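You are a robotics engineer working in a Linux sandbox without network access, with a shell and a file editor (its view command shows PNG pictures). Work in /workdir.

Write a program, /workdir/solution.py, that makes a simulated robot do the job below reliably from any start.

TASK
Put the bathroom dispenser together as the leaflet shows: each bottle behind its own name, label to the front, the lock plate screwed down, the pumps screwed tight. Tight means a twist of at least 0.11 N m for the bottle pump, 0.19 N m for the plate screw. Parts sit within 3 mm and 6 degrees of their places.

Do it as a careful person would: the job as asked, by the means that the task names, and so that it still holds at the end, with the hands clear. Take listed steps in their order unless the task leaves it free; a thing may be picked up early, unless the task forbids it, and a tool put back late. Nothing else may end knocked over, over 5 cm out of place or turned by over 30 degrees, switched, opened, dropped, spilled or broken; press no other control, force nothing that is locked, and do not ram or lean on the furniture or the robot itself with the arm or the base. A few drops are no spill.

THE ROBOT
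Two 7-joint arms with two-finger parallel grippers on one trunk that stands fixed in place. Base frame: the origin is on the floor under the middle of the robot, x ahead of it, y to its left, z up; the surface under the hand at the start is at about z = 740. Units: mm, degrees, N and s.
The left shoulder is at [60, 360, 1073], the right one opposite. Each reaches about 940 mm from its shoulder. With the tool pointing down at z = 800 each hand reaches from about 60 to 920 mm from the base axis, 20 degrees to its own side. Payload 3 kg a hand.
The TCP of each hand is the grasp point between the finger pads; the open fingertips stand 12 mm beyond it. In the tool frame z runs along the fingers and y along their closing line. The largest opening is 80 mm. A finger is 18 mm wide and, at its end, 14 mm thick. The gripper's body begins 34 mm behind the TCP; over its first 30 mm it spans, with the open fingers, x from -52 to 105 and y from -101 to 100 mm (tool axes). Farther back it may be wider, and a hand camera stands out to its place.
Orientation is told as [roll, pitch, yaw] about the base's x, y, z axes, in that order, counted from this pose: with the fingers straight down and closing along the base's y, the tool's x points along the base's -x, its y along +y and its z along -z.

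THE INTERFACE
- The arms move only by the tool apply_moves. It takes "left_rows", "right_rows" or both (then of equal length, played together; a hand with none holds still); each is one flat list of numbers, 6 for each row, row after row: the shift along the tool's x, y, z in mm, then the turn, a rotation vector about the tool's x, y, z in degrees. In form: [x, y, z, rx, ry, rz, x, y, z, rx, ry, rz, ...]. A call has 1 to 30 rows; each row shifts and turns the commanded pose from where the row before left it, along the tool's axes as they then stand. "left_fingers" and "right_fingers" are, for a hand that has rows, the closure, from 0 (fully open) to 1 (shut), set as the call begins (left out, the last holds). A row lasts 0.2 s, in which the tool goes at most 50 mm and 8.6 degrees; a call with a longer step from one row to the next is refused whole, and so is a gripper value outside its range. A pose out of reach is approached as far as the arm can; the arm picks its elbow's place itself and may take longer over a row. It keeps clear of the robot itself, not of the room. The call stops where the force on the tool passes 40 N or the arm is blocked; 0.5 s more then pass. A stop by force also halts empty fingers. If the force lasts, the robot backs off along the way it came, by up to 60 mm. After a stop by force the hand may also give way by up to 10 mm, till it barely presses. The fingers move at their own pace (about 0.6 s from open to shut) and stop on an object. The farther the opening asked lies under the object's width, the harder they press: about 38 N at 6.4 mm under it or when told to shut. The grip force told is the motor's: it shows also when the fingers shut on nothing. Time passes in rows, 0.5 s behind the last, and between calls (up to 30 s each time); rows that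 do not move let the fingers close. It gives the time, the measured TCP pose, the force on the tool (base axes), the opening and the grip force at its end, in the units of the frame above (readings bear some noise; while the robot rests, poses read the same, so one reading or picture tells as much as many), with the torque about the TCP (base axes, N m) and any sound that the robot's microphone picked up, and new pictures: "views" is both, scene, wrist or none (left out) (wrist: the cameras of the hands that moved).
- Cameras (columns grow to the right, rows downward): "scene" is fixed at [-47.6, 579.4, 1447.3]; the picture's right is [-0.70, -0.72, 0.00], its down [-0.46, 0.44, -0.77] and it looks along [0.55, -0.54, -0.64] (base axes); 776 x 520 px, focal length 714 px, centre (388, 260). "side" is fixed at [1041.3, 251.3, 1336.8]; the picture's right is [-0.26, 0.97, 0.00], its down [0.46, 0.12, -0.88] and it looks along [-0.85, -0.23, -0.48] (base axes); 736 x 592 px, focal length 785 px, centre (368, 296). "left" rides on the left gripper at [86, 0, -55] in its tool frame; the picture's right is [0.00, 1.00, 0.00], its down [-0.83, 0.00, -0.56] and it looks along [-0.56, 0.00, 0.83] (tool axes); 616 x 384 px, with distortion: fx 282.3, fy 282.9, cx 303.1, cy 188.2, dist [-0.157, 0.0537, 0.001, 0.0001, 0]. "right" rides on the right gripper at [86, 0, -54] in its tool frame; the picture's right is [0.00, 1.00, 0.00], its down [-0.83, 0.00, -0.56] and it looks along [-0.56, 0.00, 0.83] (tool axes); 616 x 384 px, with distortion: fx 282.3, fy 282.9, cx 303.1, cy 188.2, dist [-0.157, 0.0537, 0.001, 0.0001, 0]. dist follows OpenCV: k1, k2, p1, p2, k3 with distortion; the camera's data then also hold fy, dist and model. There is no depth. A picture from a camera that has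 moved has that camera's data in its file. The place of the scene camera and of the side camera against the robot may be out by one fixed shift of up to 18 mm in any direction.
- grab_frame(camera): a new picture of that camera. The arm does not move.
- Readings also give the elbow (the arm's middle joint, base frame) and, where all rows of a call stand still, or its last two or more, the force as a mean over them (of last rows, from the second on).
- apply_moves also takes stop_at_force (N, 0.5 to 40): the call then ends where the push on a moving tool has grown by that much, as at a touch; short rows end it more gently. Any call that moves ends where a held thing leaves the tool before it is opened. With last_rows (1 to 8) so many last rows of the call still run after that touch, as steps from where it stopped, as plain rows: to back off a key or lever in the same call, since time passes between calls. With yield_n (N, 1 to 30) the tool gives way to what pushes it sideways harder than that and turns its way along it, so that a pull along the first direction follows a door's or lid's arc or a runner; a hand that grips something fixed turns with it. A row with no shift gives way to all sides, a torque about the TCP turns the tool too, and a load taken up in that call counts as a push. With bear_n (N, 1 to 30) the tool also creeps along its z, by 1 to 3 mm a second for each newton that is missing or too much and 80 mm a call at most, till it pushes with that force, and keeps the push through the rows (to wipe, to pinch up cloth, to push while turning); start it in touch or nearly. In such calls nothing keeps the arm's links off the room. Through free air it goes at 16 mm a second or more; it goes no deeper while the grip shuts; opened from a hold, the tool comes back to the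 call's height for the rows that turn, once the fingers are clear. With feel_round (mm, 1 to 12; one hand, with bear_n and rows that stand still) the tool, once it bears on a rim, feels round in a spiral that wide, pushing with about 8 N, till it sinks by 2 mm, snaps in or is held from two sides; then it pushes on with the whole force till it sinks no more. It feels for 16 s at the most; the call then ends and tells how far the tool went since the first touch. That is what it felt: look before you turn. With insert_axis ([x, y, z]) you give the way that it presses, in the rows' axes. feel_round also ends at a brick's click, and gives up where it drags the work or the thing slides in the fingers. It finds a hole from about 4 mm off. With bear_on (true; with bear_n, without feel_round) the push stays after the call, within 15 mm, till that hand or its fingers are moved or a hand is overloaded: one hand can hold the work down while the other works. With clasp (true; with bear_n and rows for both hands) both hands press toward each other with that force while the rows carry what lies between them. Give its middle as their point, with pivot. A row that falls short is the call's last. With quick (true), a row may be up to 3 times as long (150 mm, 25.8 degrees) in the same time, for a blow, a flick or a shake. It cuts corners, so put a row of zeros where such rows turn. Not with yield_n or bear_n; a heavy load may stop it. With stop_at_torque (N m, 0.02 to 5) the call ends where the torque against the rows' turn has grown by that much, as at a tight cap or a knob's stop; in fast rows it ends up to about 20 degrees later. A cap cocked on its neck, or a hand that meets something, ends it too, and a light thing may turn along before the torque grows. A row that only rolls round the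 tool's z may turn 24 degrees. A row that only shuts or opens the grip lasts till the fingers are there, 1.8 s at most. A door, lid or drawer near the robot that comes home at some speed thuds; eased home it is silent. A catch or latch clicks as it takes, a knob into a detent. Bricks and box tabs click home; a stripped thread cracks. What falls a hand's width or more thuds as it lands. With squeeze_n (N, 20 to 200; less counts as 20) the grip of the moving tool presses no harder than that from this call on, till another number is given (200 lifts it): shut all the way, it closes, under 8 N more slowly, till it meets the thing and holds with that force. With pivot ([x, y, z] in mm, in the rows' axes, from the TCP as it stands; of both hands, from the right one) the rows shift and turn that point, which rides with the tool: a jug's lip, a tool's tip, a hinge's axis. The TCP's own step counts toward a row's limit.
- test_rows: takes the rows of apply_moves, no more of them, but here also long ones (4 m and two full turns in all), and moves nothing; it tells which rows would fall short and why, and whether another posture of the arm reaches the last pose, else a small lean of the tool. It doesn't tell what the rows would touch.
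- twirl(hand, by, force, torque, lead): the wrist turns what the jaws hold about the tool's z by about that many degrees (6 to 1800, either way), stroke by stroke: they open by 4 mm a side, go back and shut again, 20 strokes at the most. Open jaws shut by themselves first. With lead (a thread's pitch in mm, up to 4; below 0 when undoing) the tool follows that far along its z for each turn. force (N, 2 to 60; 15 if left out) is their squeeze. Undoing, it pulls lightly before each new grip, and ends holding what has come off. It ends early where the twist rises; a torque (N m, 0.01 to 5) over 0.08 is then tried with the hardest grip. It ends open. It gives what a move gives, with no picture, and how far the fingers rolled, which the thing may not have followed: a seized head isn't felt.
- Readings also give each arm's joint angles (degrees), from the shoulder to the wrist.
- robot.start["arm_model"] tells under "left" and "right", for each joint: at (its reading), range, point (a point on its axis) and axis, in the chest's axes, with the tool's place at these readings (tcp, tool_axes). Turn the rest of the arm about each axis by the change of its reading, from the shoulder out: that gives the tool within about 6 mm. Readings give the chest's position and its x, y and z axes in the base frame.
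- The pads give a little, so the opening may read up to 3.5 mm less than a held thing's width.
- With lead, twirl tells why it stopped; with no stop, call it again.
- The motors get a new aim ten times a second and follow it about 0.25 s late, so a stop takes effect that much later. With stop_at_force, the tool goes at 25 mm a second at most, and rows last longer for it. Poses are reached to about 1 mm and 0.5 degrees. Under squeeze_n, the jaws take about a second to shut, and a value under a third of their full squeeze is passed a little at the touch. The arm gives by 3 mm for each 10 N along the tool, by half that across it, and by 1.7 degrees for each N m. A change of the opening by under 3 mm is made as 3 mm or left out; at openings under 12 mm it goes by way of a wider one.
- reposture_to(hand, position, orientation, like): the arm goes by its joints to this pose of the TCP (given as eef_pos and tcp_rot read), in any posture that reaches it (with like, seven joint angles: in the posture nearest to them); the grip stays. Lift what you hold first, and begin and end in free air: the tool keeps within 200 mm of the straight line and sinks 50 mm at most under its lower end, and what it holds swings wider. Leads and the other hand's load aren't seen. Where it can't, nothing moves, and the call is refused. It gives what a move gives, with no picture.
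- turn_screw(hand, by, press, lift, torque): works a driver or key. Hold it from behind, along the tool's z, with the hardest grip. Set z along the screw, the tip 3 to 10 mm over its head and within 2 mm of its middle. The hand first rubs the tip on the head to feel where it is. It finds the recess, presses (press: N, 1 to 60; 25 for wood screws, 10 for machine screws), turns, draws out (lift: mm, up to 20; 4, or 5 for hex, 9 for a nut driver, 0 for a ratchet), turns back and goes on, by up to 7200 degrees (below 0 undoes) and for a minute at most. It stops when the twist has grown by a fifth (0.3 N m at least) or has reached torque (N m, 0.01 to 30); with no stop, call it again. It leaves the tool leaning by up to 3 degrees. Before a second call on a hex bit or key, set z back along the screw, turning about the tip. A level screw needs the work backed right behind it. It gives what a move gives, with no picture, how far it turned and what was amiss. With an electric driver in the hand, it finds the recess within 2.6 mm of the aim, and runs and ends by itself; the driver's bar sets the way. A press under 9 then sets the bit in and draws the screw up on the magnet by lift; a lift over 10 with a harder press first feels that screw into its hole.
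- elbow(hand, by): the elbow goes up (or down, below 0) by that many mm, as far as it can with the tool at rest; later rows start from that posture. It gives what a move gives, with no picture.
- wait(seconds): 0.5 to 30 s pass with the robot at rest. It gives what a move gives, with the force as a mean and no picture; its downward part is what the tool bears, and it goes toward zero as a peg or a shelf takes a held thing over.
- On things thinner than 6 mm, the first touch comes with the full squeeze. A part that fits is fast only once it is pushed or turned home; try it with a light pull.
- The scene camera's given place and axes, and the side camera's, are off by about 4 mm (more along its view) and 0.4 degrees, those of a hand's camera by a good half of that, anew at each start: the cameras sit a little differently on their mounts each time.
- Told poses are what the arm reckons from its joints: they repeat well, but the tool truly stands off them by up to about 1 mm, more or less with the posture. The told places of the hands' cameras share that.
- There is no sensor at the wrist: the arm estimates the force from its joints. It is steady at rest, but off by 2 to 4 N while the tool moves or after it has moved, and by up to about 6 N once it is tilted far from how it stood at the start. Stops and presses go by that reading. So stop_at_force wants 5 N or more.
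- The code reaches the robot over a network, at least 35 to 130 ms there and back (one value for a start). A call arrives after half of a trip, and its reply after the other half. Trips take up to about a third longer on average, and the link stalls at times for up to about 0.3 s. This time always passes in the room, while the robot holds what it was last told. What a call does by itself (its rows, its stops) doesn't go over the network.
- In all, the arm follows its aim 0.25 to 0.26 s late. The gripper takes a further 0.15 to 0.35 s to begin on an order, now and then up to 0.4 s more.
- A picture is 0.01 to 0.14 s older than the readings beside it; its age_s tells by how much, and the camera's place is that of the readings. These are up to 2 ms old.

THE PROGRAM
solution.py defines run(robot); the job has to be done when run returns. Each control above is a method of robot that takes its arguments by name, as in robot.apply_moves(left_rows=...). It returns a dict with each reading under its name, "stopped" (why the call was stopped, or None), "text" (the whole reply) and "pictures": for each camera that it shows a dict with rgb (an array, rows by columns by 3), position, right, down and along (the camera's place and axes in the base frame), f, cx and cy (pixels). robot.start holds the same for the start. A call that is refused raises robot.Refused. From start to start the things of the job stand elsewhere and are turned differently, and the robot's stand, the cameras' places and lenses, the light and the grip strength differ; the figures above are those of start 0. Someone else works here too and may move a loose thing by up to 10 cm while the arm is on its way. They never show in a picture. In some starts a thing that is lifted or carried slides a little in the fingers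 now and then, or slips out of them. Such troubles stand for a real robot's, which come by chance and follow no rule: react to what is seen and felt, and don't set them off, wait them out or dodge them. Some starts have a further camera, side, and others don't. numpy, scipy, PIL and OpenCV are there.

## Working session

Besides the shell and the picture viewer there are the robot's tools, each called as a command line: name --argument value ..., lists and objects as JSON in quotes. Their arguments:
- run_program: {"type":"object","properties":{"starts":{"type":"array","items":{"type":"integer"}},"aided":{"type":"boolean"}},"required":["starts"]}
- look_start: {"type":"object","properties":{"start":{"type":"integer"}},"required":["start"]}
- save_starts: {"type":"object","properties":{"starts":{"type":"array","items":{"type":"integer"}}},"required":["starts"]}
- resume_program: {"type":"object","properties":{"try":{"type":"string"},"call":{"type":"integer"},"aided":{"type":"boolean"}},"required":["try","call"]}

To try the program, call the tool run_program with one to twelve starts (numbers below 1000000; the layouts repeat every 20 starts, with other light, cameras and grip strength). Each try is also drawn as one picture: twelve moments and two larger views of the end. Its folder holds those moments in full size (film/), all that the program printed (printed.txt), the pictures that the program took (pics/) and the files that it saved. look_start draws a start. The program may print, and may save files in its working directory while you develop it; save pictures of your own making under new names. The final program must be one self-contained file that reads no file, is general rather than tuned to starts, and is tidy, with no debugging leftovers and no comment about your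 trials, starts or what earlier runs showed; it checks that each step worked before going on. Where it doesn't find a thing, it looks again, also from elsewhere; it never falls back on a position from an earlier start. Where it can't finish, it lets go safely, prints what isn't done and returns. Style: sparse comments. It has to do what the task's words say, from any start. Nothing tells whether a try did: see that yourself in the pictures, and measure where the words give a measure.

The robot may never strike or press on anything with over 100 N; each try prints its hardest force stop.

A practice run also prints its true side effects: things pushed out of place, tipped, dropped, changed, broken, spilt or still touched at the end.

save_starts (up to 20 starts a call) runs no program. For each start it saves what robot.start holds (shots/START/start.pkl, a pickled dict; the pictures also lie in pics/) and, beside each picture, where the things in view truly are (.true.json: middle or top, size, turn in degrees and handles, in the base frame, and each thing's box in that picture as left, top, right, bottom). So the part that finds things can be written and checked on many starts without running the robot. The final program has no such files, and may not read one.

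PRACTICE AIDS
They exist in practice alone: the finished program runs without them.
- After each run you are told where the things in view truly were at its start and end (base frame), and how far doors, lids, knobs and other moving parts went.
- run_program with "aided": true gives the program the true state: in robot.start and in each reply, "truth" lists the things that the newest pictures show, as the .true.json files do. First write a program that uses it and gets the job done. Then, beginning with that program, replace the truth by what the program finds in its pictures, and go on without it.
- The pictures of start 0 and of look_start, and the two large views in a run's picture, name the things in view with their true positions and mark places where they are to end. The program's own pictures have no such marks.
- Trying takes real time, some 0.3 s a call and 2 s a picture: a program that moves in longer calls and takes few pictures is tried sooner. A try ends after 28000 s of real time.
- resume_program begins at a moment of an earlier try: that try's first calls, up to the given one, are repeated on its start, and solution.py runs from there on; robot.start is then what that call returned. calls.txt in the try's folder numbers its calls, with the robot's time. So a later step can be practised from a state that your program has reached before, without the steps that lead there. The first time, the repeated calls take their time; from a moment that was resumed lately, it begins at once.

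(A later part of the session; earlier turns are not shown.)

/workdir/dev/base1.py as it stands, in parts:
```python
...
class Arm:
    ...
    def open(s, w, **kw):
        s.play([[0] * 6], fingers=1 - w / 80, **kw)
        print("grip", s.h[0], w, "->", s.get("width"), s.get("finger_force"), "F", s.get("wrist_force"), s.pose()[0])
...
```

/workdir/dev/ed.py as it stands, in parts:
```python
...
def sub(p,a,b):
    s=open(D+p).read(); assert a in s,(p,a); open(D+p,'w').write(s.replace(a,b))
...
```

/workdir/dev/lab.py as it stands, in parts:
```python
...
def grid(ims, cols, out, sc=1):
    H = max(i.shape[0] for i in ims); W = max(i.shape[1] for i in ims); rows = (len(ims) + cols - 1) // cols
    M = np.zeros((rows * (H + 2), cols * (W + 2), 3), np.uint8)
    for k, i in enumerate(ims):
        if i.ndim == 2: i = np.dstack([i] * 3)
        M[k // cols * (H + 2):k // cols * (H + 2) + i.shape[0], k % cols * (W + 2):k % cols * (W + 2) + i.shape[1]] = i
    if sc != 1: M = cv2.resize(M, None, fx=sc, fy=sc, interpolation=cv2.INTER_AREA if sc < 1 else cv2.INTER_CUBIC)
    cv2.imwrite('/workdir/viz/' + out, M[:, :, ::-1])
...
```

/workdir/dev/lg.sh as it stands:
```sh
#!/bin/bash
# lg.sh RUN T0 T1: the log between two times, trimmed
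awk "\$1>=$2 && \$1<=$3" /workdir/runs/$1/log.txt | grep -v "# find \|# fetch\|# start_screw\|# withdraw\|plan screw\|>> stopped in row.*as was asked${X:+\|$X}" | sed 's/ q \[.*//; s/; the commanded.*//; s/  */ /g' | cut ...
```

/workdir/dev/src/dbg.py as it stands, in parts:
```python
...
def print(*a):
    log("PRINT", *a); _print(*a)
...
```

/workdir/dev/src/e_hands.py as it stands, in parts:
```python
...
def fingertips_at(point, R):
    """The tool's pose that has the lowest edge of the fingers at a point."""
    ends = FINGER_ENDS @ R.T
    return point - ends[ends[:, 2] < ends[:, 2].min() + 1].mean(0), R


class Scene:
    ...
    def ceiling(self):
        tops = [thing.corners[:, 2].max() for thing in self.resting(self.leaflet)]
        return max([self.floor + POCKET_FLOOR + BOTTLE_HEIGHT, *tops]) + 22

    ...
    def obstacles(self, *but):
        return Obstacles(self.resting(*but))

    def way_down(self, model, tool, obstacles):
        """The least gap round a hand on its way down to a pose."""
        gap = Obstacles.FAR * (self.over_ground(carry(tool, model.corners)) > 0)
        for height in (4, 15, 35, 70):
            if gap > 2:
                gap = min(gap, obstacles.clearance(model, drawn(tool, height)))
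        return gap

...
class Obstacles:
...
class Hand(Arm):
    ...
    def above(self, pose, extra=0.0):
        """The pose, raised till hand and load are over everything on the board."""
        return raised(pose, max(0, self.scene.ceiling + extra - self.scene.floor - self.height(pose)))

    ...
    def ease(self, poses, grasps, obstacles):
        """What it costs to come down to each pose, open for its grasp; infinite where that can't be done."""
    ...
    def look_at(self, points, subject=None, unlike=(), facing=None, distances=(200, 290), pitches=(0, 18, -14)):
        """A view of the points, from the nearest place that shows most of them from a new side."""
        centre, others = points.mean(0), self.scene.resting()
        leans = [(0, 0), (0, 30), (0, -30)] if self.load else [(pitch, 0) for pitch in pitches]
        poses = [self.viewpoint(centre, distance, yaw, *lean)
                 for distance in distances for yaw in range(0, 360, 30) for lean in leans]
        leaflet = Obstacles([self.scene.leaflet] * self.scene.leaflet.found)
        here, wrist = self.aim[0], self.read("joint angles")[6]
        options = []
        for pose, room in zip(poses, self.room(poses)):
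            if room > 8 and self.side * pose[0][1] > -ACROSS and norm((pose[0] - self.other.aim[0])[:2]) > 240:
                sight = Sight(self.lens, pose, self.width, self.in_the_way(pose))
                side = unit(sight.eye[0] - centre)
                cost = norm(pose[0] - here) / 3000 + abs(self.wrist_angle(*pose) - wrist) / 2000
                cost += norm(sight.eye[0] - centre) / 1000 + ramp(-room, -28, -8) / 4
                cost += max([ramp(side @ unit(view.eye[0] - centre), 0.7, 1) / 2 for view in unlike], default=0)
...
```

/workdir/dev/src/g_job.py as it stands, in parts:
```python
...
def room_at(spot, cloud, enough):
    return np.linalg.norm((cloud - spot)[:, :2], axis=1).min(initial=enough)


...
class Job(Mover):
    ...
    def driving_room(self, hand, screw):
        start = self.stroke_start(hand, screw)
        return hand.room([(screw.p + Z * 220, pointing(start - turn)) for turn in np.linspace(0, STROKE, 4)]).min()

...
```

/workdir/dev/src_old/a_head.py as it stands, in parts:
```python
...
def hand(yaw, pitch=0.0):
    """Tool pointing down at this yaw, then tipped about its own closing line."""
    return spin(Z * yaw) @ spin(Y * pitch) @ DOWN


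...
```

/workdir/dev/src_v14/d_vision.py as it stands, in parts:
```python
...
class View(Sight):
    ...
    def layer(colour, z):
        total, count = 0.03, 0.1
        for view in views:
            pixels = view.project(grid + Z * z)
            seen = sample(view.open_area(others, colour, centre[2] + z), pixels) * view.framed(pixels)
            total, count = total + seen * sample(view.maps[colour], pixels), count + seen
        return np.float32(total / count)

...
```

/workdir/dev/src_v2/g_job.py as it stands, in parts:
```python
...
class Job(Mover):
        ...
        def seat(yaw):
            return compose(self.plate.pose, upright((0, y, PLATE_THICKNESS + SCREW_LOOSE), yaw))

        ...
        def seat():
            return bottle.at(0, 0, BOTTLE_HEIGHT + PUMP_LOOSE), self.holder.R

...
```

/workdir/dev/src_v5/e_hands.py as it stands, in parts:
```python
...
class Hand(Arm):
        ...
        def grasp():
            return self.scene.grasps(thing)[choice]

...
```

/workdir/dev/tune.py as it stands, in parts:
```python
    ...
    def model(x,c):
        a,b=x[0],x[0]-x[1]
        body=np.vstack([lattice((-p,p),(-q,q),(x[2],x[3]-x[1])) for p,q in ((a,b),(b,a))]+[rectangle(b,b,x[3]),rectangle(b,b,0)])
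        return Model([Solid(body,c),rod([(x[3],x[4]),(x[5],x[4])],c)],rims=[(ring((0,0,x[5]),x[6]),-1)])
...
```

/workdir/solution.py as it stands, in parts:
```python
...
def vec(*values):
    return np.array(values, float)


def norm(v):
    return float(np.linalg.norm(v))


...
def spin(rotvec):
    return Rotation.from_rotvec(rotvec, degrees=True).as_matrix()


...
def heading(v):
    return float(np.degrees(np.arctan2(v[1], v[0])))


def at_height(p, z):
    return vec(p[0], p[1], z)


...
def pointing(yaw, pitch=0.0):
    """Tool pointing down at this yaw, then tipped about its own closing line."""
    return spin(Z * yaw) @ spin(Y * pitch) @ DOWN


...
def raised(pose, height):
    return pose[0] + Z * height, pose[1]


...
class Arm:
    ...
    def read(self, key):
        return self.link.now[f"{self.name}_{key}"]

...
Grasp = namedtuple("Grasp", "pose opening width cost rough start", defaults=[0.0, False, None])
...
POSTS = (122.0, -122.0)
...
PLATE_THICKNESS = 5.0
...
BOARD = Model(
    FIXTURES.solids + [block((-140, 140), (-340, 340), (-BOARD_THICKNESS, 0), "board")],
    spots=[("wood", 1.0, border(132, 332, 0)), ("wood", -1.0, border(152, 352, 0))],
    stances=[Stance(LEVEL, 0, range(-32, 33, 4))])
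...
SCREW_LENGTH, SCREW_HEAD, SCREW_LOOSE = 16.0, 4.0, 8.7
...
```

```bash
cd /workdir; grep -E "=====|lower|sink -> True|first touch|true_plate|shut w|proud" runs/071_start100/log.txt | cut -c1-150 | head -40; echo; grep -E "=====|PRINT|>>" runs/069_start101/log.txt | cut -c1-140 | sed -n 4,24p; grep -E "PRINT|>> .*(reach|force)" runs/069_start104/log.txt runs/069_start109/log.txt | grep -v "push\|grown\|grew" | cut -c1-220
```

```text
 ===== put in the right screw call 194
 374   shut w 7.8
 387   sink -> True r [513.3 -64.  901.6] [0.1, -0.3, -0.2] F [-0.1, -1.2, -0.2] Tz 0.22 w 7.8
 387   lower -> 0.1 r [513.3 -64.  901.6] [0.1, -0.3, -0.2] F [-0.1, -1.2, -0.2] Tz 0.22 w 7.8
 403   sink -> True r [511.  -71.7 893.9] [0.1, 0.0, -0.2] F [0.1, -0.2, 2.5] Tz -0.1 w 7.8
 403   lower -> -0.4 r [511.  -71.7 893.9] [0.1, 0.0, -0.2] F [0.1, -0.2, 2.5] Tz -0.1 w 7.8
 406 ===== turn in the right screw call 237
 416   sink -> True r [511.4 -71.7 898.7] [0.1, 0.0, 170.8] F [-0.3, -0.1, -0.7] Tz 0.29 w 0.0
 418 proud 5.1 | err  -1.8   0.1  -0.1 tyaw 18 tilt 0
 508   sink -> True r [511.3 -71.8 895.3] [0.1, 0.2, 170.6] F [-0.4, 1.2, 0.6] Tz 0.18 w 0.0
 510 proud 1.7 | err  -1.5  -0.0  -0.5 tyaw -26 tilt 0
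 510 ===== put in the left screw call 312
 526 # true_plate  call 320
 536   shut w 43.7
 563   shut w 8.2
 577   sink -> True r [512.8 165.3 901.9] [-0.1, -0.1, -0.2] F [0.0, -0.4, 2.5] Tz 0.07 w 8.2
 577   lower -> 0.3 r [512.8 165.3 901.9] [-0.1, -0.1, -0.2] F [0.0, -0.4, 2.5] Tz 0.07 w 8.2
 586   sink -> True r [512.2 172.5 894.9] [0.1, 0.3, 0.0] F [-0.6, -1.1, 0.1] Tz 0.06 w 8.2
 586   lower -> 0.3 r [512.2 172.5 894.9] [0.1, 0.3, 0.0] F [-0.6, -1.1, 0.1] Tz 0.06 w 8.2
 589 ===== turn in the left screw call 366
 604   sink -> True l [511.6 173.6 898.7] [0.3, 0.1, 25.8] F [-0.6, -0.3, 0.5] Tz 0.14 w 0.0
 606 proud 5.1 | err   0.1   1.0  -0.1 tyaw 0 tilt 0
 752   sink -> True l [511.6 172.7 893.7] [0.1, -0.1, 25.6] F [-0.2, -0.9, 1.2] Tz 0.02 w 0.0
 754 proud 0.1 | err  -0.1  -0.0  -0.1 tyaw -124 tilt 0
 754 ===== turn in the right screw call 484
 769   sink -> True r [513.  -70.7 895.5] [-0.1, 0.1, 170.5] F [0.5, -1.3, 0.0] Tz 0.1 w 0.0
 771 proud 1.9 | err   0.7   0.4  -0.3 tyaw -26 tilt 0
 832   sink -> True r [513.6 -70.2 893.5] [0.0, 0.3, 170.3] F [-0.6, -1.1, 1.4] Tz -0.03 w 0.0
 834 proud -0.1 | err   0.5   0.3  -0.3 tyaw -96 tilt 0

 162 ===== seat the shampoo bottle call 76
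 229    >> stopped in row 6 (right hand): the force on the tool changed by as much as was asked; the commanded pose now lies on the row's li
 236 ===== take the lock plate call 115
 254 ===== seat the shower gel bottle call 129
 285    >> stopped in row 23 (left hand): the held thing left the tool; the commanded pose is now the measured one
 285 PRINT Could not seat the shower gel bottle: the left arm was stopped: stopped in row 23 (left hand): the held thing left the tool; the 
 300 ===== seat the shower gel bottle call 158
 356    >> stopped in row 7 (left hand): the force on the tool changed by as much as was asked; the commanded pose now lies on the row's lin
 362 ===== lay the lock plate call 196
 389    >> stopped in row 14 (right hand): the force on the tool changed by as much as was asked; the commanded pose now lies on the row's l
 391    >> stopped in row 4 (right hand): the force on the tool changed by as much as was asked; the commanded pose now lies on the row's li
 392    >> stopped in row 4 (right hand): the force on the tool changed by as much as was asked; the commanded pose now lies on the row's li
 409    >> the right tool went since the first touch: [-0.2, -0.4, -0.4]
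 411    >> stopped in row 4 (right hand): the force on the tool changed by as much as was asked; the commanded pose now lies on the row's li
 411 PRINT Could not lay the lock plate: the lock plate does not come to rest in its place.
 426 ===== lay the lock plate call 228
 456    >> stopped in row 4 (right hand): the force on the tool changed by as much as was asked; the commanded pose now lies on the row's li
 463 ===== put in the right screw call 254
 496    >> stopped in row 8 (right hand): the force on the tool changed by as much as was asked; the commanded pose now lies on the row's li
 507    >> stopped in row 9 (right hand): the force on the tool passed its limit at 40 N (the readings are from after the stop); the command
 513    >> the right tool went since the first touch: [-0.1, 0.0, -0.1]
runs/069_start104/log.txt: 142    >> stopped in row 5 (right hand): the force on the tool changed by as much as was asked; the commanded pose now lies on the row's lin
runs/069_start104/log.txt: 213    >> stopped in row 6 (right hand): the force on the tool changed by as much as was asked; the commanded pose now lies on the row's lin
runs/069_start104/log.txt: 291    >> stopped in row 5 (left hand): the force on the tool changed by as much as was asked; the commanded pose now lies on the row's line
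runs/069_start104/log.txt: 328    >> stopped in row 6 (right hand): the force on the tool changed by as much as was asked; the commanded pose now lies on the row's lin
runs/069_start104/log.txt: 376    >> stopped in row 7 (right hand): the force on the tool changed by as much as was asked; the commanded pose now lies on the row's lin
runs/069_start104/log.txt: 394    >> stopped in row 10 (right hand): the force on the tool changed by as much as was asked; the commanded pose now lies on the row's li
runs/069_start104/log.txt: 404    >> stopped in row 7 (right hand): the force on the tool changed by as much as was asked; the commanded pose now lies on the row's lin
runs/069_start104/log.txt: 514    >> stopped in row 10 (right hand): the force on the tool changed by as much as was asked; the commanded pose now lies on the row's li
runs/069_start104/log.txt: 552    >> right hand out of reach, approached as far as the arm can: row 12 (row 12: the arm would meet the other arm; short by 7.0 mm and 4
runs/069_start104/log.txt: 552 PRINT Could not put in the left screw: the right arm was stopped: out of reach.
runs/069_start104/log.txt: 594    >> stopped in row 7 (right hand): the force on the tool changed by as much as was asked; the commanded pose now lies on the row's lin
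runs/069_start104/log.txt: 603    >> stopped in row 12 (right hand): the force on the tool changed by as much as was asked; the commanded pose now lies on the row's li
runs/069_start104/log.txt: 631    >> stopped in row 6 (left hand): the force on the tool changed by as much as was asked; the commanded pose now lies on the row's line
runs/069_start104/log.txt: 786    >> stopped in row 10 (left hand): the force on the tool changed by as much as was asked; the commanded pose now lies on the row's lin
runs/069_start104/log.txt: 804    >> stopped in row 10 (right hand): the force on the tool changed by as much as was asked; the commanded pose now lies on the row's li
runs/069_start104/log.txt: 872    >> stopped in row 9 (right hand): the force on the tool changed by as much as was asked; the commanded pose now lies on the row's lin
runs/069_start104/log.txt:1054    >> stopped in row 5 (left hand): the force on the tool changed by as much as was asked; the commanded pose now lies on the row's line
runs/069_start104/log.txt:1110    >> stopped in row 7 (right hand): the force on the tool changed by as much as was asked; the commanded pose now lies on the row's lin
runs/069_start104/log.txt:1275    >> stopped in row 8 (left hand): the force on the tool changed by as much as was asked; the commanded pose now lies on the row's line
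runs/069_start104/log.txt:1499    >> stopped in row 5 (left hand): the force on the tool changed by as much as was asked; the commanded pose now lies on the row's line
runs/069_start104/log.txt:1562    >> stopped in row 25 (left hand): the force on the tool changed by as much as was asked; the commanded pose now lies on the row's lin
runs/069_start104/log.txt:1567    >> stopped in row 4 (left hand): the force on the tool changed by as much as was asked; the commanded pose now lies on the row's line
runs/069_start104/log.txt:1622    >> stopped in row 6 (left hand): the force on the tool changed by as much as was asked; the commanded pose now lies on the row's line
runs/069_start109/log.txt: 140    >> stopped in row 5 (right hand): the force on the tool changed by as much as was asked; the commanded pose now lies on the row's lin
runs/069_start109/log.txt: 196    >> stopped in row 7 (left hand): the force on the tool changed by as much as was asked; the commanded pose now lies on the row's line
runs/069_start109/log.txt: 272    >> stopped in row 7 (left hand): the force on the tool changed by as much as was asked; the commanded pose now lies on the row's line
runs/069_start109/log.txt: 309    >> stopped in row 6 (right hand): the force on the tool changed by as much as was asked; the commanded pose now lies on the row's lin
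runs/069_start109/log.txt: 343    >> stopped in row 7 (right hand): the force on the tool changed by as much as was asked; the commanded pose now lies on the row's lin
runs/069_start109/log.txt: 352    >> stopped in row 11 (right hand): the force on the tool changed by as much as was asked; the commanded pose now lies on the row's li
runs/069_start109/log.txt: 366    >> stopped in row 7 (right hand): the force on the tool changed by as much as was asked; the commanded pose now lies on the row's lin
runs/069_start109/log.txt: 458    >> stopped in row 9 (right hand): the force on the tool changed by as much as was asked; the commanded pose now lies on the row's lin
runs/069_start109/log.txt: 480    >> stopped in row 5 (left hand): the force on the tool passed its limit at 40 N (the readings are from after the stop); the commanded
runs/069_start109/log.txt: 499    >> stopped in row 8 (left hand): the force on the tool changed by as much as was asked; the commanded pose now lies on the row's line
runs/069_start109/log.txt: 509    >> stopped in row 11 (left hand): the force on the tool changed by as much as was asked; the commanded pose now lies on the row's lin
runs/069_start109/log.txt: 524    >> stopped in row 7 (left hand): the force on the tool changed by as much as was asked; the commanded pose now lies on the row's line
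runs/069_start109/log.txt: 676    >> stopped in row 11 (left hand): the force on the tool changed by as much as was asked; the commanded pose now lies on the row's lin
runs/069_start109/log.txt: 694    >> stopped in row 9 (right hand): the force on the tool changed by as much as was asked; the commanded pose now lies on the row's lin
runs/069_start109/log.txt: 760    >> stopped in row 10 (right hand): the force on the tool changed by as much as was asked; the commanded pose now lies on the row's li
runs/069_start109/log.txt: 942    >> stopped in row 6 (left hand): the force on the tool changed by as much as was asked; the commanded pose now lies on the row's line
runs/069_start109/log.txt:1000    >> stopped in row 7 (right hand): the force on the tool changed by as much as was asked; the commanded pose now lies on the row's lin
runs/069_start109/log.txt:1161    >> stopped in row 7 (right hand): the force on the tool changed by as much as was asked; the commanded pose now lies on the row's lin
runs/069_start109/log.txt:1315    >> stopped in row 7 (right hand): the force on the tool changed by as much as was asked; the commanded pose now lies on the row's lin
```

```bash
cd /workdir; X="settle" W=160 dev/lg.sh 069_start101 362 412 | grep -v "sink -> False" | head -24; T=$(grep "===== tighten the right" runs/069_start101/log.txt | head -1 | awk '{print $1}'); grep -E "=====|PRINT|shut w|# (pick|hand_over|shift|sweep|set_down)|plan screwd|thud|left the tool|low way" runs/069_start101/log.txt | awk -v t=$T '$1>=t && $1<t+620' | grep -v PRINT | cut -c1-150 | head -70
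```

```text
 362 view 59 left [462.8 -86.3 950.3] [0.0, -13.6, -30.2]
 362 fit shower gel m0.68 v59 [512.5 -99.9 762.1] yaw -1.7 tilt 0.0 d [-0.5 0.1 0. ] 0.7 | err -0.5 0.1 0.1 tyaw -1 tilt 0
 362 faces shower gel bottle yaw -1 {0: 0.32} | err -0.0 0.0 0.1 tyaw -1 tilt 0
 362 ===== lay the lock plate call 196
 362 # lay_plate call 196
 365 view 60 left [ 451.8 -102.6 932.6] [0.3, -14.1, -0.3]
 365 fit holder m0.81 v60 [513. -99.7 750.1] yaw 0.2 tilt 0.0 d [0. 0.3 0. ] 1.2 | err -0.0 0.3 2.1 tyaw 0 tilt 0
 368 view 61 left [ 547. -78.9 1007.3] [0.2, 18.1, 29.9]
 368 fit holder m0.99 v61 [ 512.7 -100.1 750.1] yaw 0.1 tilt 0.0 d [-0.3 -0.5 0. ] 0.1 | err -0.3 -0.1 2.1 tyaw 0 tilt 0
 368 fit post m1.00 v61 [512.3 22.4 872.1] yaw 0.0 tilt 0.0 d [-0.1 0.5 0. ] 0.0 
 368 # hover call 200
 378 view 62 right [ 511.8 -100. 921. ] [0.0, 0.0, 90.3]
 378 fit lock plate m0.92 v62 [ 511.9 -100.5 911.9] yaw 0.3 tilt 0.0 d [-0. 0. -0.] 0.1 HELD | err 0.9 1.5 1.4 tyaw 0 tilt 0
 378 fit holder m0.00 v62 [512.7 -99.9 750.1] yaw 0.2 tilt 0.0 d [0. 0. 0.] 0.0 | err -0.3 0.1 2.1 tyaw 0 tilt 0
 381 view 63 right [513. -99.5 910.6] [0.1, 0.0, 90.4]
 381 fit lock plate m0.91 v63 [513. -99.6 901.1] yaw 0.3 tilt 0.2 d [-0. 0.4 -0.3] 0.2 HELD | err 1.0 1.4 0.6 tyaw 0 tilt 0
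 381 fit holder m0.00 v63 [512.7 -99.9 750.1] yaw 0.2 tilt 0.0 d [0. 0. 0.] 0.0 | err -0.3 0.1 2.1 tyaw 0 tilt 0
 384 view 64 right [ 512.6 -100.3 911.2] [0.0, 0.0, 90.4]
 384 fit lock plate m0.89 v64 [ 512.5 -100.1 901.4] yaw 0.2 tilt 0.4 d [-0.1 0.4 -0.3] 0.2 HELD | err 0.5 1.9 -0.1 tyaw 0 tilt 0
 384 fit neck m0.89 v64 [ 514.2 -169.6 896.1] yaw 0.0 tilt 0.0 d [0.8 0.6 0. ] 0.0 
 389 sink -> True r [514.1 -99.7 896.9] [0.1, 0.0, 90.8] F [1.2, 0.0, 2.4] Tz 0.03 w 43.7
 389 lower -> -0.1 r [514.1 -99.7 896.9] [0.1, 0.0, 90.8] F [1.2, 0.0, 2.4] Tz 0.03 w 43.7
 391 sink -> True r [513.9 -99.4 896.9] [-0.4, 0.4, 90.4] F [1.7, 0.8, 0.0] Tz 0.04 w 43.7
 392 sink -> True r [513.9 -99.4 896.9] [-0.3, 0.4, 90.4] F [1.2, -0.7, 1.2] Tz 0.05 w 43.7
 954 ===== tighten the right screw call 592
 956   plan screwdriver ('1.05', 'left', 'yaw -90 z92 lean20 open50') 0.1s
 963 # pick screwdriver  call 596
 982   shut w 26.5
 983 # hand_over screwdriver  call 608
 983   low way [ 328.  -149.3  796.5] [367.4  47.4 868.1] [367.4  47.4 868.1] [428.1  82.4 868.1] [428.1  82.4 863.1]
1007   shut w 28.9
1021   low way [428.6  37.9 917.7] [398.1 -29.9 958. ] [398.1 -29.9 968. ] [398.1 -99.9 968. ] [398.1 -99.9 968. ]
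1027    >> stopped in row 30 (right hand): the held thing left the tool; the commanded pose is now the measured one
1045 ===== tighten the right screw call 635
1072   plan screwdriver ('0.50', 'right', 'yaw 56 z92 lean20 open50') 0.1s
1072 # pick screwdriver  call 644
1091   shut w 26.5
1092 # hand_over screwdriver  call 657
1092   low way [ 318.4 -147.   862. ] [428.1 -91.7 887. ] [428.1 -91.7 960. ] [428.1 -91.7 960. ] [428.1 -91.7 933.3]
1094    >> stopped in row 3 (right hand): the held thing left the tool; the commanded pose is now the measured one
1112 ===== tighten the right screw call 671
1126   plan screwdriver ('0.50', 'right', 'yaw -125 z92 lean20 open50') 0.1s
1126 # pick screwdriver  call 679
1140   shut w 26.5
1142 # hand_over screwdriver  call 691
1142   low way [ 317.9 -146.   796.1] [ 367.4 -127.   820.9] [ 367.4 -127.   958.9] [428.1 -92.  958.9] [428.1 -92.  932.2]
1148    >> stopped in row 28 (right hand): the held thing left the tool; the commanded pose is now the measured one
1165 ===== tighten the right screw call 705
1180   plan screwdriver ('0.98', 'left', 'yaw -93 z92 lean20 open50') 0.1s
1185 # pick screwdriver  call 714
1201   shut w 26.5
1202 # hand_over screwdriver  call 726
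1202   low way [ 373.2 -129.2  797.2] [338.1 -73.2 868.4] [338.1 -73.2 868.4] [428.1  82.6 868.4] [428.1  82.6 863.4]
1228   shut w 28.9
1241   low way [431.1  35.8 917.6] [398.1 -29.9 958.1] [398.1 -29.9 968.1] [398.1 -99.9 968.1] [398.1 -99.9 968.1]
1244    >> stopped in row 13 (right hand): the held thing left the tool; the commanded pose is now the measured one
1265 ===== tighten the right screw call 756
1312   plan screwdriver None 0.1s
1312 # shift screwdriver  call 773
1345 # pick screwdriver  call 774
1359   shut w 31.6
1360 # set_down left  call 784
1360   low way [368.9 -98.8 783.7] [ 338.4 -147.   783.7] [ 338.4 -147.   794.3] [ 338.4 -217.   794.3] [ 338.4 -217.   794.3]
1394   plan screwdriver ('0.50', 'right', 'yaw 90 z92 lean20 open50') 0.1s
1394 # pick screwdriver  call 800
1408   shut w 26.5
1410 # hand_over screwdriver  call 810
1410   low way [ 337.4 -154.9  891.7] [428.1 -91.8 916.6] [428.1 -91.8 959.6] [428.1 -91.8 959.6] [428.1 -91.8 932.9]
1412    >> stopped in row 5 (right hand): the held thing left the tool; the commanded pose is now the measured one
1430 ===== tighten the right screw call 824
1444   plan screwdriver ('0.50', 'right', 'yaw 88 z92 lean20 open50') 0.1s
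1444 # pick screwdriver  call 832
1458   shut w 26.5
1459 # hand_over screwdriver  call 841
1459   low way [ 334.5 -153.2  796.8] [ 367.4 -126.5  821.9] [ 367.4 -126.5  959.9] [428.1 -91.5 959.9] [428.1 -91.5 933.3]
1484   shut w 28.9
1497   low way [427.6 -27.9 954.5] [427.6 -27.9 958.7] [427.6 -27.9 968.7] [398.1 -99.9 968.7] [398.1 -99.9 968.7]
1502   low way [398.4 -99.8 968.6] [ 452.1 -174.   958.4] [ 452.1 -174.  1096.4] [ 512.7 -209.  1096.4] [ 512.7 -209.  1073.4]
1536 ===== tighten the left screw call 878
1542   low way [ 397.8 -100.1  971. ] [455.9 -22.8 957.7] [ 455.9  -22.8 1095.7] [ 516.5   12.2 1095.7] [ 516.5   12.2 1072.7]
```

```bash
cd /workdir; awk 'length>128{print FILENAME":"FNR": "length}' dev/src/[a-z]_*.py | tr '\n' ' '; echo; cat dev/src/a_head.py dev/src/h_run.py; python -m pyflakes --version 2>&1 | head -1
```

```text
dev/src/d_vision.py:126: 130 dev/src/d_vision.py:164: 143 dev/src/d_vision.py:173: 129 dev/src/d_vision.py:278: 129 dev/src/e_hands.py:79: 137 dev/src/e_hands.py:89: 129 dev/src/e_hands.py:222: 129 dev/src/f_finder.py:118: 133 dev/src/g_job.py:102: 138 dev/src/g_job.py:159: 139 dev/src/g_job.py:228: 138 dev/src/g_job.py:339: 129 dev/src/g_job.py:589: 133 dev/src/g_job.py:590: 129 
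"""Assembles the bathroom dispenser with two arms, guided by the hand cameras.

Lengths are in mm, angles in degrees. A pose is a pair (position, rotation matrix).
"""
import itertools
from collections import Counter, namedtuple
from contextlib import suppress
from functools import cached_property, lru_cache, partial

import cv2
import numpy as np
from scipy.spatial import ConvexHull
from scipy.spatial.transform import Rotation

X, Y, Z = np.eye(3)
DOWN = np.diag([-1.0, 1.0, -1.0])
STILL = [0.0] * 6


class Trouble(Exception):
    """A step did not go as planned."""


def vec(*values):
    return np.array(values, float)


def norm(v):
    return float(np.linalg.norm(v))


def unit(v):
    return v / np.linalg.norm(v, axis=-1, keepdims=True)


def wrap(angle, period=360.0):
    return (angle + period / 2) % period - period / 2


def spin(rotvec):
    return Rotation.from_rotvec(rotvec, degrees=True).as_matrix()


def rotvec_of(R):
    return Rotation.from_matrix(R).as_rotvec(degrees=True)


def heading(v):
    return float(np.degrees(np.arctan2(v[1], v[0])))


def at_height(p, z):
    return vec(p[0], p[1], z)


def swing_between(a, b):
    """Rotation vector of the least turn that takes direction a to b."""
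    axis = np.cross(a, b)
    return axis / max(norm(axis), 1e-9) * np.degrees(np.arctan2(norm(axis), a @ b))


def pointing(yaw, pitch=0.0):
    """Tool pointing down at this yaw, then tipped about its own closing line."""
    return spin(Z * yaw) @ spin(Y * pitch) @ DOWN


def swing_twist(R):
    swing = swing_between(-Z, R[:, 2])
    return swing, heading((spin(-swing) @ R @ DOWN)[:, 0])


def upright(p, yaw=0.0):
    return vec(*p), spin(Z * yaw)


def compose(a, b):
    return a[0] + a[1] @ b[0], a[1] @ b[1]


def inverse(a):
    return -a[1].T @ a[0], a[1].T


def carry(pose, points):
    return pose[0] + np.asarray(points) @ pose[1].T


def raised(pose, height):
    return pose[0] + Z * height, pose[1]


def drawn(tool, distance):
    """A tool's pose, moved up as steeply as it can without moving along its closing line."""
    p, R = tool
    return p + unit(Z - R[2, 1] * R[:, 1]) * distance, R


def backed(pose, distance):
    return pose[0] - pose[1][:, 2] * distance, pose[1]


def lattice(xs, ys, zs):
    return np.array(list(itertools.product(*map(np.atleast_1d, (xs, ys, zs)))), float)


def ring(centre, radius, n=24):
    angle = np.arange(n) * 2 * np.pi / n
    return vec(*centre) + radius * np.column_stack([np.cos(angle), np.sin(angle), np.zeros(n)])


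def run(robot):
    job = Job(Link(robot))
    job.assemble()
    undone = [name for name, _ in job.pending()]
    if undone:
        job.give_up()
        print(f"Not done: {'; '.join(undone)}.")
python3.13: No module named pyflakes
```

```bash
cd /workdir; awk 'length>128{print FILENAME":"FNR":"$0}' dev/src/[a-z]_*.py | sed 's/dev.src.//'
```

```text
d_vision.py:126:    return colour is None or colour == other != "wood" or pair <= {"light", "grey", "dark", "steel"} and pair != {"light", "dark"}
d_vision.py:164:        layers = [np.float32(weight) * layer(colour, 3 * round((height + z) / 3)) for colour, weight, z in zip(colours, weights, tilted[:, 2])]
d_vision.py:173:            found[-1].append((top[i, j], (grid[i + pad, j + pad] + Z * height, spin(Z * yaws[scores[:, i, j].argmax()]) @ tilt)))
d_vision.py:278:    colours = [share for colour, weight, points in thing.model.spots if weight > 0 and (colour != "wood" or thing.model is BOARD)
e_hands.py:79:        for station, skew, offset in itertools.product(np.arange(ends.min(), ends.max() + 2, 6), range(-40, 41, 10), range(-30, 31, 10)):
e_hands.py:89:                    cost = grasp.cost + (abs(skew) + abs(offset)) / 40 + (station > ends.max() - 20) + (station < ends.min() + 5)
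e_hands.py:222:        leaflet, start, goal = Obstacles([self.scene.leaflet] * self.scene.leaflet.found), self.above(self.aim), self.above(pose)
f_finder.py:118:            return seats + [self.plate.seat(0, y, PLATE_THICKNESS + SCREW_LOOSE) for y in POSTS if self.plate.carrier is self.holder]
g_job.py:102:        return min(spots, key=lambda spot: norm(spot - self.board.p) - 8 * room_at(spot, cloud, 70) - 8 * room_at(spot, tall, elbow_room))
g_job.py:159:            p, R = fingertips_at(at_height(thing.middle + aside * np.cross(Z, ahead), ground + level), pointing(heading(way) + turn, lean))
g_job.py:228:        tool = tools[np.argmin(hand.ease([raised(tool, 1) for tool in tools], [Grasp(None, 30, 0)] * len(tools), self.scene.obstacles()))]
g_job.py:339:        for thing in (self.holder, *(other for other in self.bottles if other not in self.done and other is not bottle), bottle):
g_job.py:589:        rooms = {hand: min(self.driving_room(hand, screw) for screw in self.screws if screw not in self.done) for hand in self.hands}
g_job.py:590:        users = [hand for hand in self.hands if rooms[hand] > 10] or [max(self.hands, key=lambda h: self.driving_room(h, screw))]
```

```bash
cd /workdir; python - <<'E'
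exec(open('/workdir/dev/ed.py').read())
sub('d_vision.py', '''    return colour is None or colour == other != "wood" or pair <= {"light", "grey", "dark", "steel"} and pair != {"light", "dark"}''',
'''    greys = pair <= {"light", "grey", "dark", "steel"} and pair != {"light", "dark"}
    return colour is None or colour == other != "wood" or greys''')
sub('d_vision.py', '''        layers = [np.float32(weight) * layer(colour, 3 * round((height + z) / 3)) for colour, weight, z in zip(colours, weights, tilted[:, 2])]''',
'''        layers = [np.float32(weight) * layer(colour, 3 * round((height + z) / 3))
                  for colour, weight, z in zip(colours, weights, tilted[:, 2])]''')
sub('d_vision.py', '''            found[-1].append((top[i, j], (grid[i + pad, j + pad] + Z * height, spin(Z * yaws[scores[:, i, j].argmax()]) @ tilt)))''',
'''            R = spin(Z * yaws[scores[:, i, j].argmax()]) @ tilt
            found[-1].append((top[i, j], (grid[i + pad, j + pad] + Z * height, R)))''')
sub('d_vision.py', '''    colours = [share for colour, weight, points in thing.model.spots if weight > 0 and (colour != "wood" or thing.model is BOARD)
''', '''    colours = [share for colour, weight, points in thing.model.spots
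               if weight > 0 and (colour != "wood" or thing.model is BOARD)
''')
sub('e_hands.py', '''        for station, skew, offset in itertools.product(np.arange(ends.min(), ends.max() + 2, 6), range(-40, 41, 10), range(-30, 31, 10)):''',
'''        stations = np.arange(ends.min(), ends.max() + 2, 6)
        for station, skew, offset in itertools.product(stations, range(-40, 41, 10), range(-30, 31, 10)):''')
sub('e_hands.py', '''                    cost = grasp.cost + (abs(skew) + abs(offset)) / 40 + (station > ends.max() - 20) + (station < ends.min() + 5)''',
'''                    at_end = station > ends.max() - 20 or station < ends.min() + 5
                    cost = grasp.cost + (abs(skew) + abs(offset)) / 40 + at_end''')
sub('e_hands.py', '''        leaflet, start, goal = Obstacles([self.scene.leaflet] * self.scene.leaflet.found), self.above(self.aim), self.above(pose)''',
'''        leaflet, start, goal = self.scene.backdrop(), self.above(self.aim), self.above(pose)''')
sub('e_hands.py', '''        leaflet = Obstacles([self.scene.leaflet] * self.scene.leaflet.found)
        here, wrist = self.aim[0], self.read("joint angles")[6]''', '''        leaflet, here, wrist = self.scene.backdrop(), self.aim[0], self.read("joint angles")[6]''')
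sub('e_hands.py', '''    def way_down(self, model''', '''    def backdrop(self):
        """The leaflet, which is the only obstacle that stands taller than the ceiling."""
        return Obstacles([self.leaflet] if self.leaflet.found else [])

    def way_down(self, model''')
sub('f_finder.py', '''            return seats + [self.plate.seat(0, y, PLATE_THICKNESS + SCREW_LOOSE) for y in POSTS if self.plate.carrier is self.holder]''',
'''            return seats + [self.plate.seat(0, y, PLATE_THICKNESS + SCREW_LOOSE) for y in POSTS
                            if self.plate.carrier is self.holder]''')
sub('g_job.py', '''        return min(spots, key=lambda spot: norm(spot - self.board.p) - 8 * room_at(spot, cloud, 70) - 8 * room_at(spot, tall, elbow_room))''',
'''        rooms = vec(*(room_at(spot, cloud, 70) + room_at(spot, tall, elbow_room) for spot in spots))
        return spots[np.argmin(np.linalg.norm(spots - self.board.p, axis=1) - 8 * rooms)]''')
sub('g_job.py', '''            p, R = fingertips_at(at_height(thing.middle + aside * np.cross(Z, ahead), ground + level), pointing(heading(way) + turn, lean))''',
'''            point = at_height(thing.middle + aside * np.cross(Z, ahead), ground + level)
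            p, R = fingertips_at(point, pointing(heading(way) + turn, lean))''')
sub('g_job.py', '''        tool = tools[np.argmin(hand.ease([raised(tool, 1) for tool in tools], [Grasp(None, 30, 0)] * len(tools), self.scene.obstacles()))]''',
'''        costs = hand.ease([raised(tool, 1) for tool in tools], [Grasp(None, 30, 0)] * len(tools), self.scene.obstacles())
        tool = tools[np.argmin(costs)]''')
sub('g_job.py', '''        for thing in (self.holder, *(other for other in self.bottles if other not in self.done and other is not bottle), bottle):''',
'''        waiting = [other for other in self.bottles if other not in self.done and other is not bottle]
        for thing in (self.holder, *waiting, bottle):''')
sub('g_job.py', '''        rooms = {hand: min(self.driving_room(hand, screw) for screw in self.screws if screw not in self.done) for hand in self.hands}
        users = [hand for hand in self.hands if rooms[hand] > 10] or [max(self.hands, key=lambda h: self.driving_room(h, screw))]''',
'''        loose = [other for other in self.screws if other not in self.done]
        users = [hand for hand in self.hands if all(self.driving_room(hand, other) > 10 for other in loose)]
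        users = users or [max(self.hands, key=lambda hand: self.driving_room(hand, screw))]''')
E
awk 'length>125{n++} END{print n}' dev/src/[a-z]_*.py; cat > /tmp/unused.py <<'E'
import ast,re,collections
s=open('/workdir/solution.py').read(); t=ast.parse(s)
names=collections.Counter(re.findall(r'[A-Za-z_]\w*',s))
for n in ast.walk(t):
    if isinstance(n,(ast.FunctionDef,ast.ClassDef)) and names[n.name]<2: print('unused def',n.name)
    if isinstance(n,ast.FunctionDef):
        st={x.id for x in ast.walk(n) if isinstance(x,ast.Name) and isinstance(x.ctx,ast.Store)}; ld={x.id for x in ast.walk(n) if isinstance(x,ast.Name) and isinstance(x.ctx,ast.Load)}
        for v in st-ld-{'_'}: print('unused var',n.name,v)
        for a in n.args.args:
            if a.arg not in ld and a.arg not in('self','_'): print('unused arg',n.name,a.arg)
for n in t.body:
    if isinstance(n,ast.Assign):
        for x in ast.walk(n):
            if isinstance(x,ast.Name) and isinstance(x.ctx,ast.Store) and names[x.id]<2: print('unused const',x.id)
import builtins
defined={x.id for x in ast.walk(t) if isinstance(x,ast.Name) and isinstance(x.ctx,ast.Store)}|{n.name for n in ast.walk(t) if isinstance(n,(ast.FunctionDef,ast.ClassDef))}|{a.arg for a in ast.walk(t) if isinstance(a,ast.arg)}|{(a.asname or a.name) for a in ast.walk(t) if isinstance(a,ast.alias)}|{h.name for h in ast.walk(t) if isinstance(h,ast.ExceptHandler)}
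print('undefined',{x.id for x in ast.walk(t) if isinstance(x,ast.Name)}-defined-set(dir(builtins)))
E
dev/mk.sh; python /tmp/unused.py; cp /tmp/unused.py dev/unused.py; timeout 500 python dev/mock.py 7 2>&1 | tail -4; dev/mk.sh dev/src/dbg.py dev/e14.py
```

```text
9
2786 solution.py
unused var search score
unused arg anything hand
unused arg anything grasp
unused const PUMP_TIGHT
undefined set()
L7 (428, -100) 38s lotion:r0.4 shampo:r0.7 lock p:r1.0 shower:l0.4 screw:r3.9 screw:r3.8 screwd:l1.1 pump:r0.0 pump:l2.9 pump:r1.4
     start_screw: right load hits stands -0; hand_over: hands near 13; set_pump: right load hits stands -6; set_pump: left load hits stands -6
2979 solution.py
```

```bash
cd /workdir; ls dev; cat dev/mk.sh; wc -l dev/src/*.py; grep -n "PUMP_TIGHT" -r dev/*.py dev/src; cat dev/e14.py; cat dev/sum.sh
```

```text
base0.py
base1.py
bits.pkl
ck.py
e1.py
e10.py
e11.py
e12.py
e13.py
e14.py
e15.py
e16.py
e17.py
e18.py
e19.py
e2.py
e20.py
e3.py
e4.py
e5.py
e6.py
e7.py
e8.py
e9.py
ed.py
k1.py
kin.py
lab.py
lg.sh
mc.py
mk.sh
mock.py
mont.py
pumps.pkl
res.sh
ru.sh
show.py
src
src_old
src_v10
src_v11
src_v12
src_v13
src_v14
src_v2
src_v3
src_v4
src_v5
src_v6
src_v7
src_v8
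src_v9
sum.sh
t1.py
t10.py
t11.py
t12.py
t13.py
t14.py
t15.py
t16.py
t17.py
t18.py
t19.py
t2.py
t20.py
t21.py
t22.py
t23.py
t24.py
t25.py
t26.py
t27.py
t28.py
t29.py
t3.py
t30.py
t31.py
t32.py
t33.py
t34.py
t35.py
t36.py
t37.py
t38.py
t39.py
t4.py
t40.py
t41.py
t42.py
t43.py
t44.py
t5.py
t6.py
t7.py
t8.py
t9.py
tune.py
unused.py
vt.py
#!/bin/bash
# builds solution.py: sources, then the given extra files
cd /workdir; cat dev/src/[a-z]_*.py "$@" > solution.py; python3 -m py_compile solution.py && wc -l solution.py
   108 dev/src/a_head.py
   230 dev/src/b_arm.py
   360 dev/src/c_shapes.py
   376 dev/src/d_vision.py
   184 dev/src/dbg.py
   601 dev/src/e_hands.py
   252 dev/src/f_finder.py
   850 dev/src/g_job.py
     9 dev/src/h_run.py
  2970 total
dev/src/c_shapes.py:316:PUMP_STANDING, PUMP_LOOSE, PUMP_TIGHT = 3.0, 9.5, 3.0
UNTIL = None
def run(robot):
    job = make_job(robot)
    if UNTIL:
        pend = Job.pending
        Job.pending = lambda self: itertools.takewhile(lambda e: not e[0].startswith(UNTIL), pend(self))
    job.assemble()
    left = [name for name, _ in job.pending()]
    if left: print("Not done:", left[0], len(left)); job.give_up()
#!/bin/bash
# sum.sh RUN: short account of each start's log
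for d in /workdir/runs/$1*; do echo "--- $(basename $d)"; grep -E "PRINT|INJECT|heard: (thud|cra)|Error|passed|blocked| # (shift|stand_up|put_aside)" $d/log.txt | cut -c1-${W:-125} | head -${N:-14}; done
```

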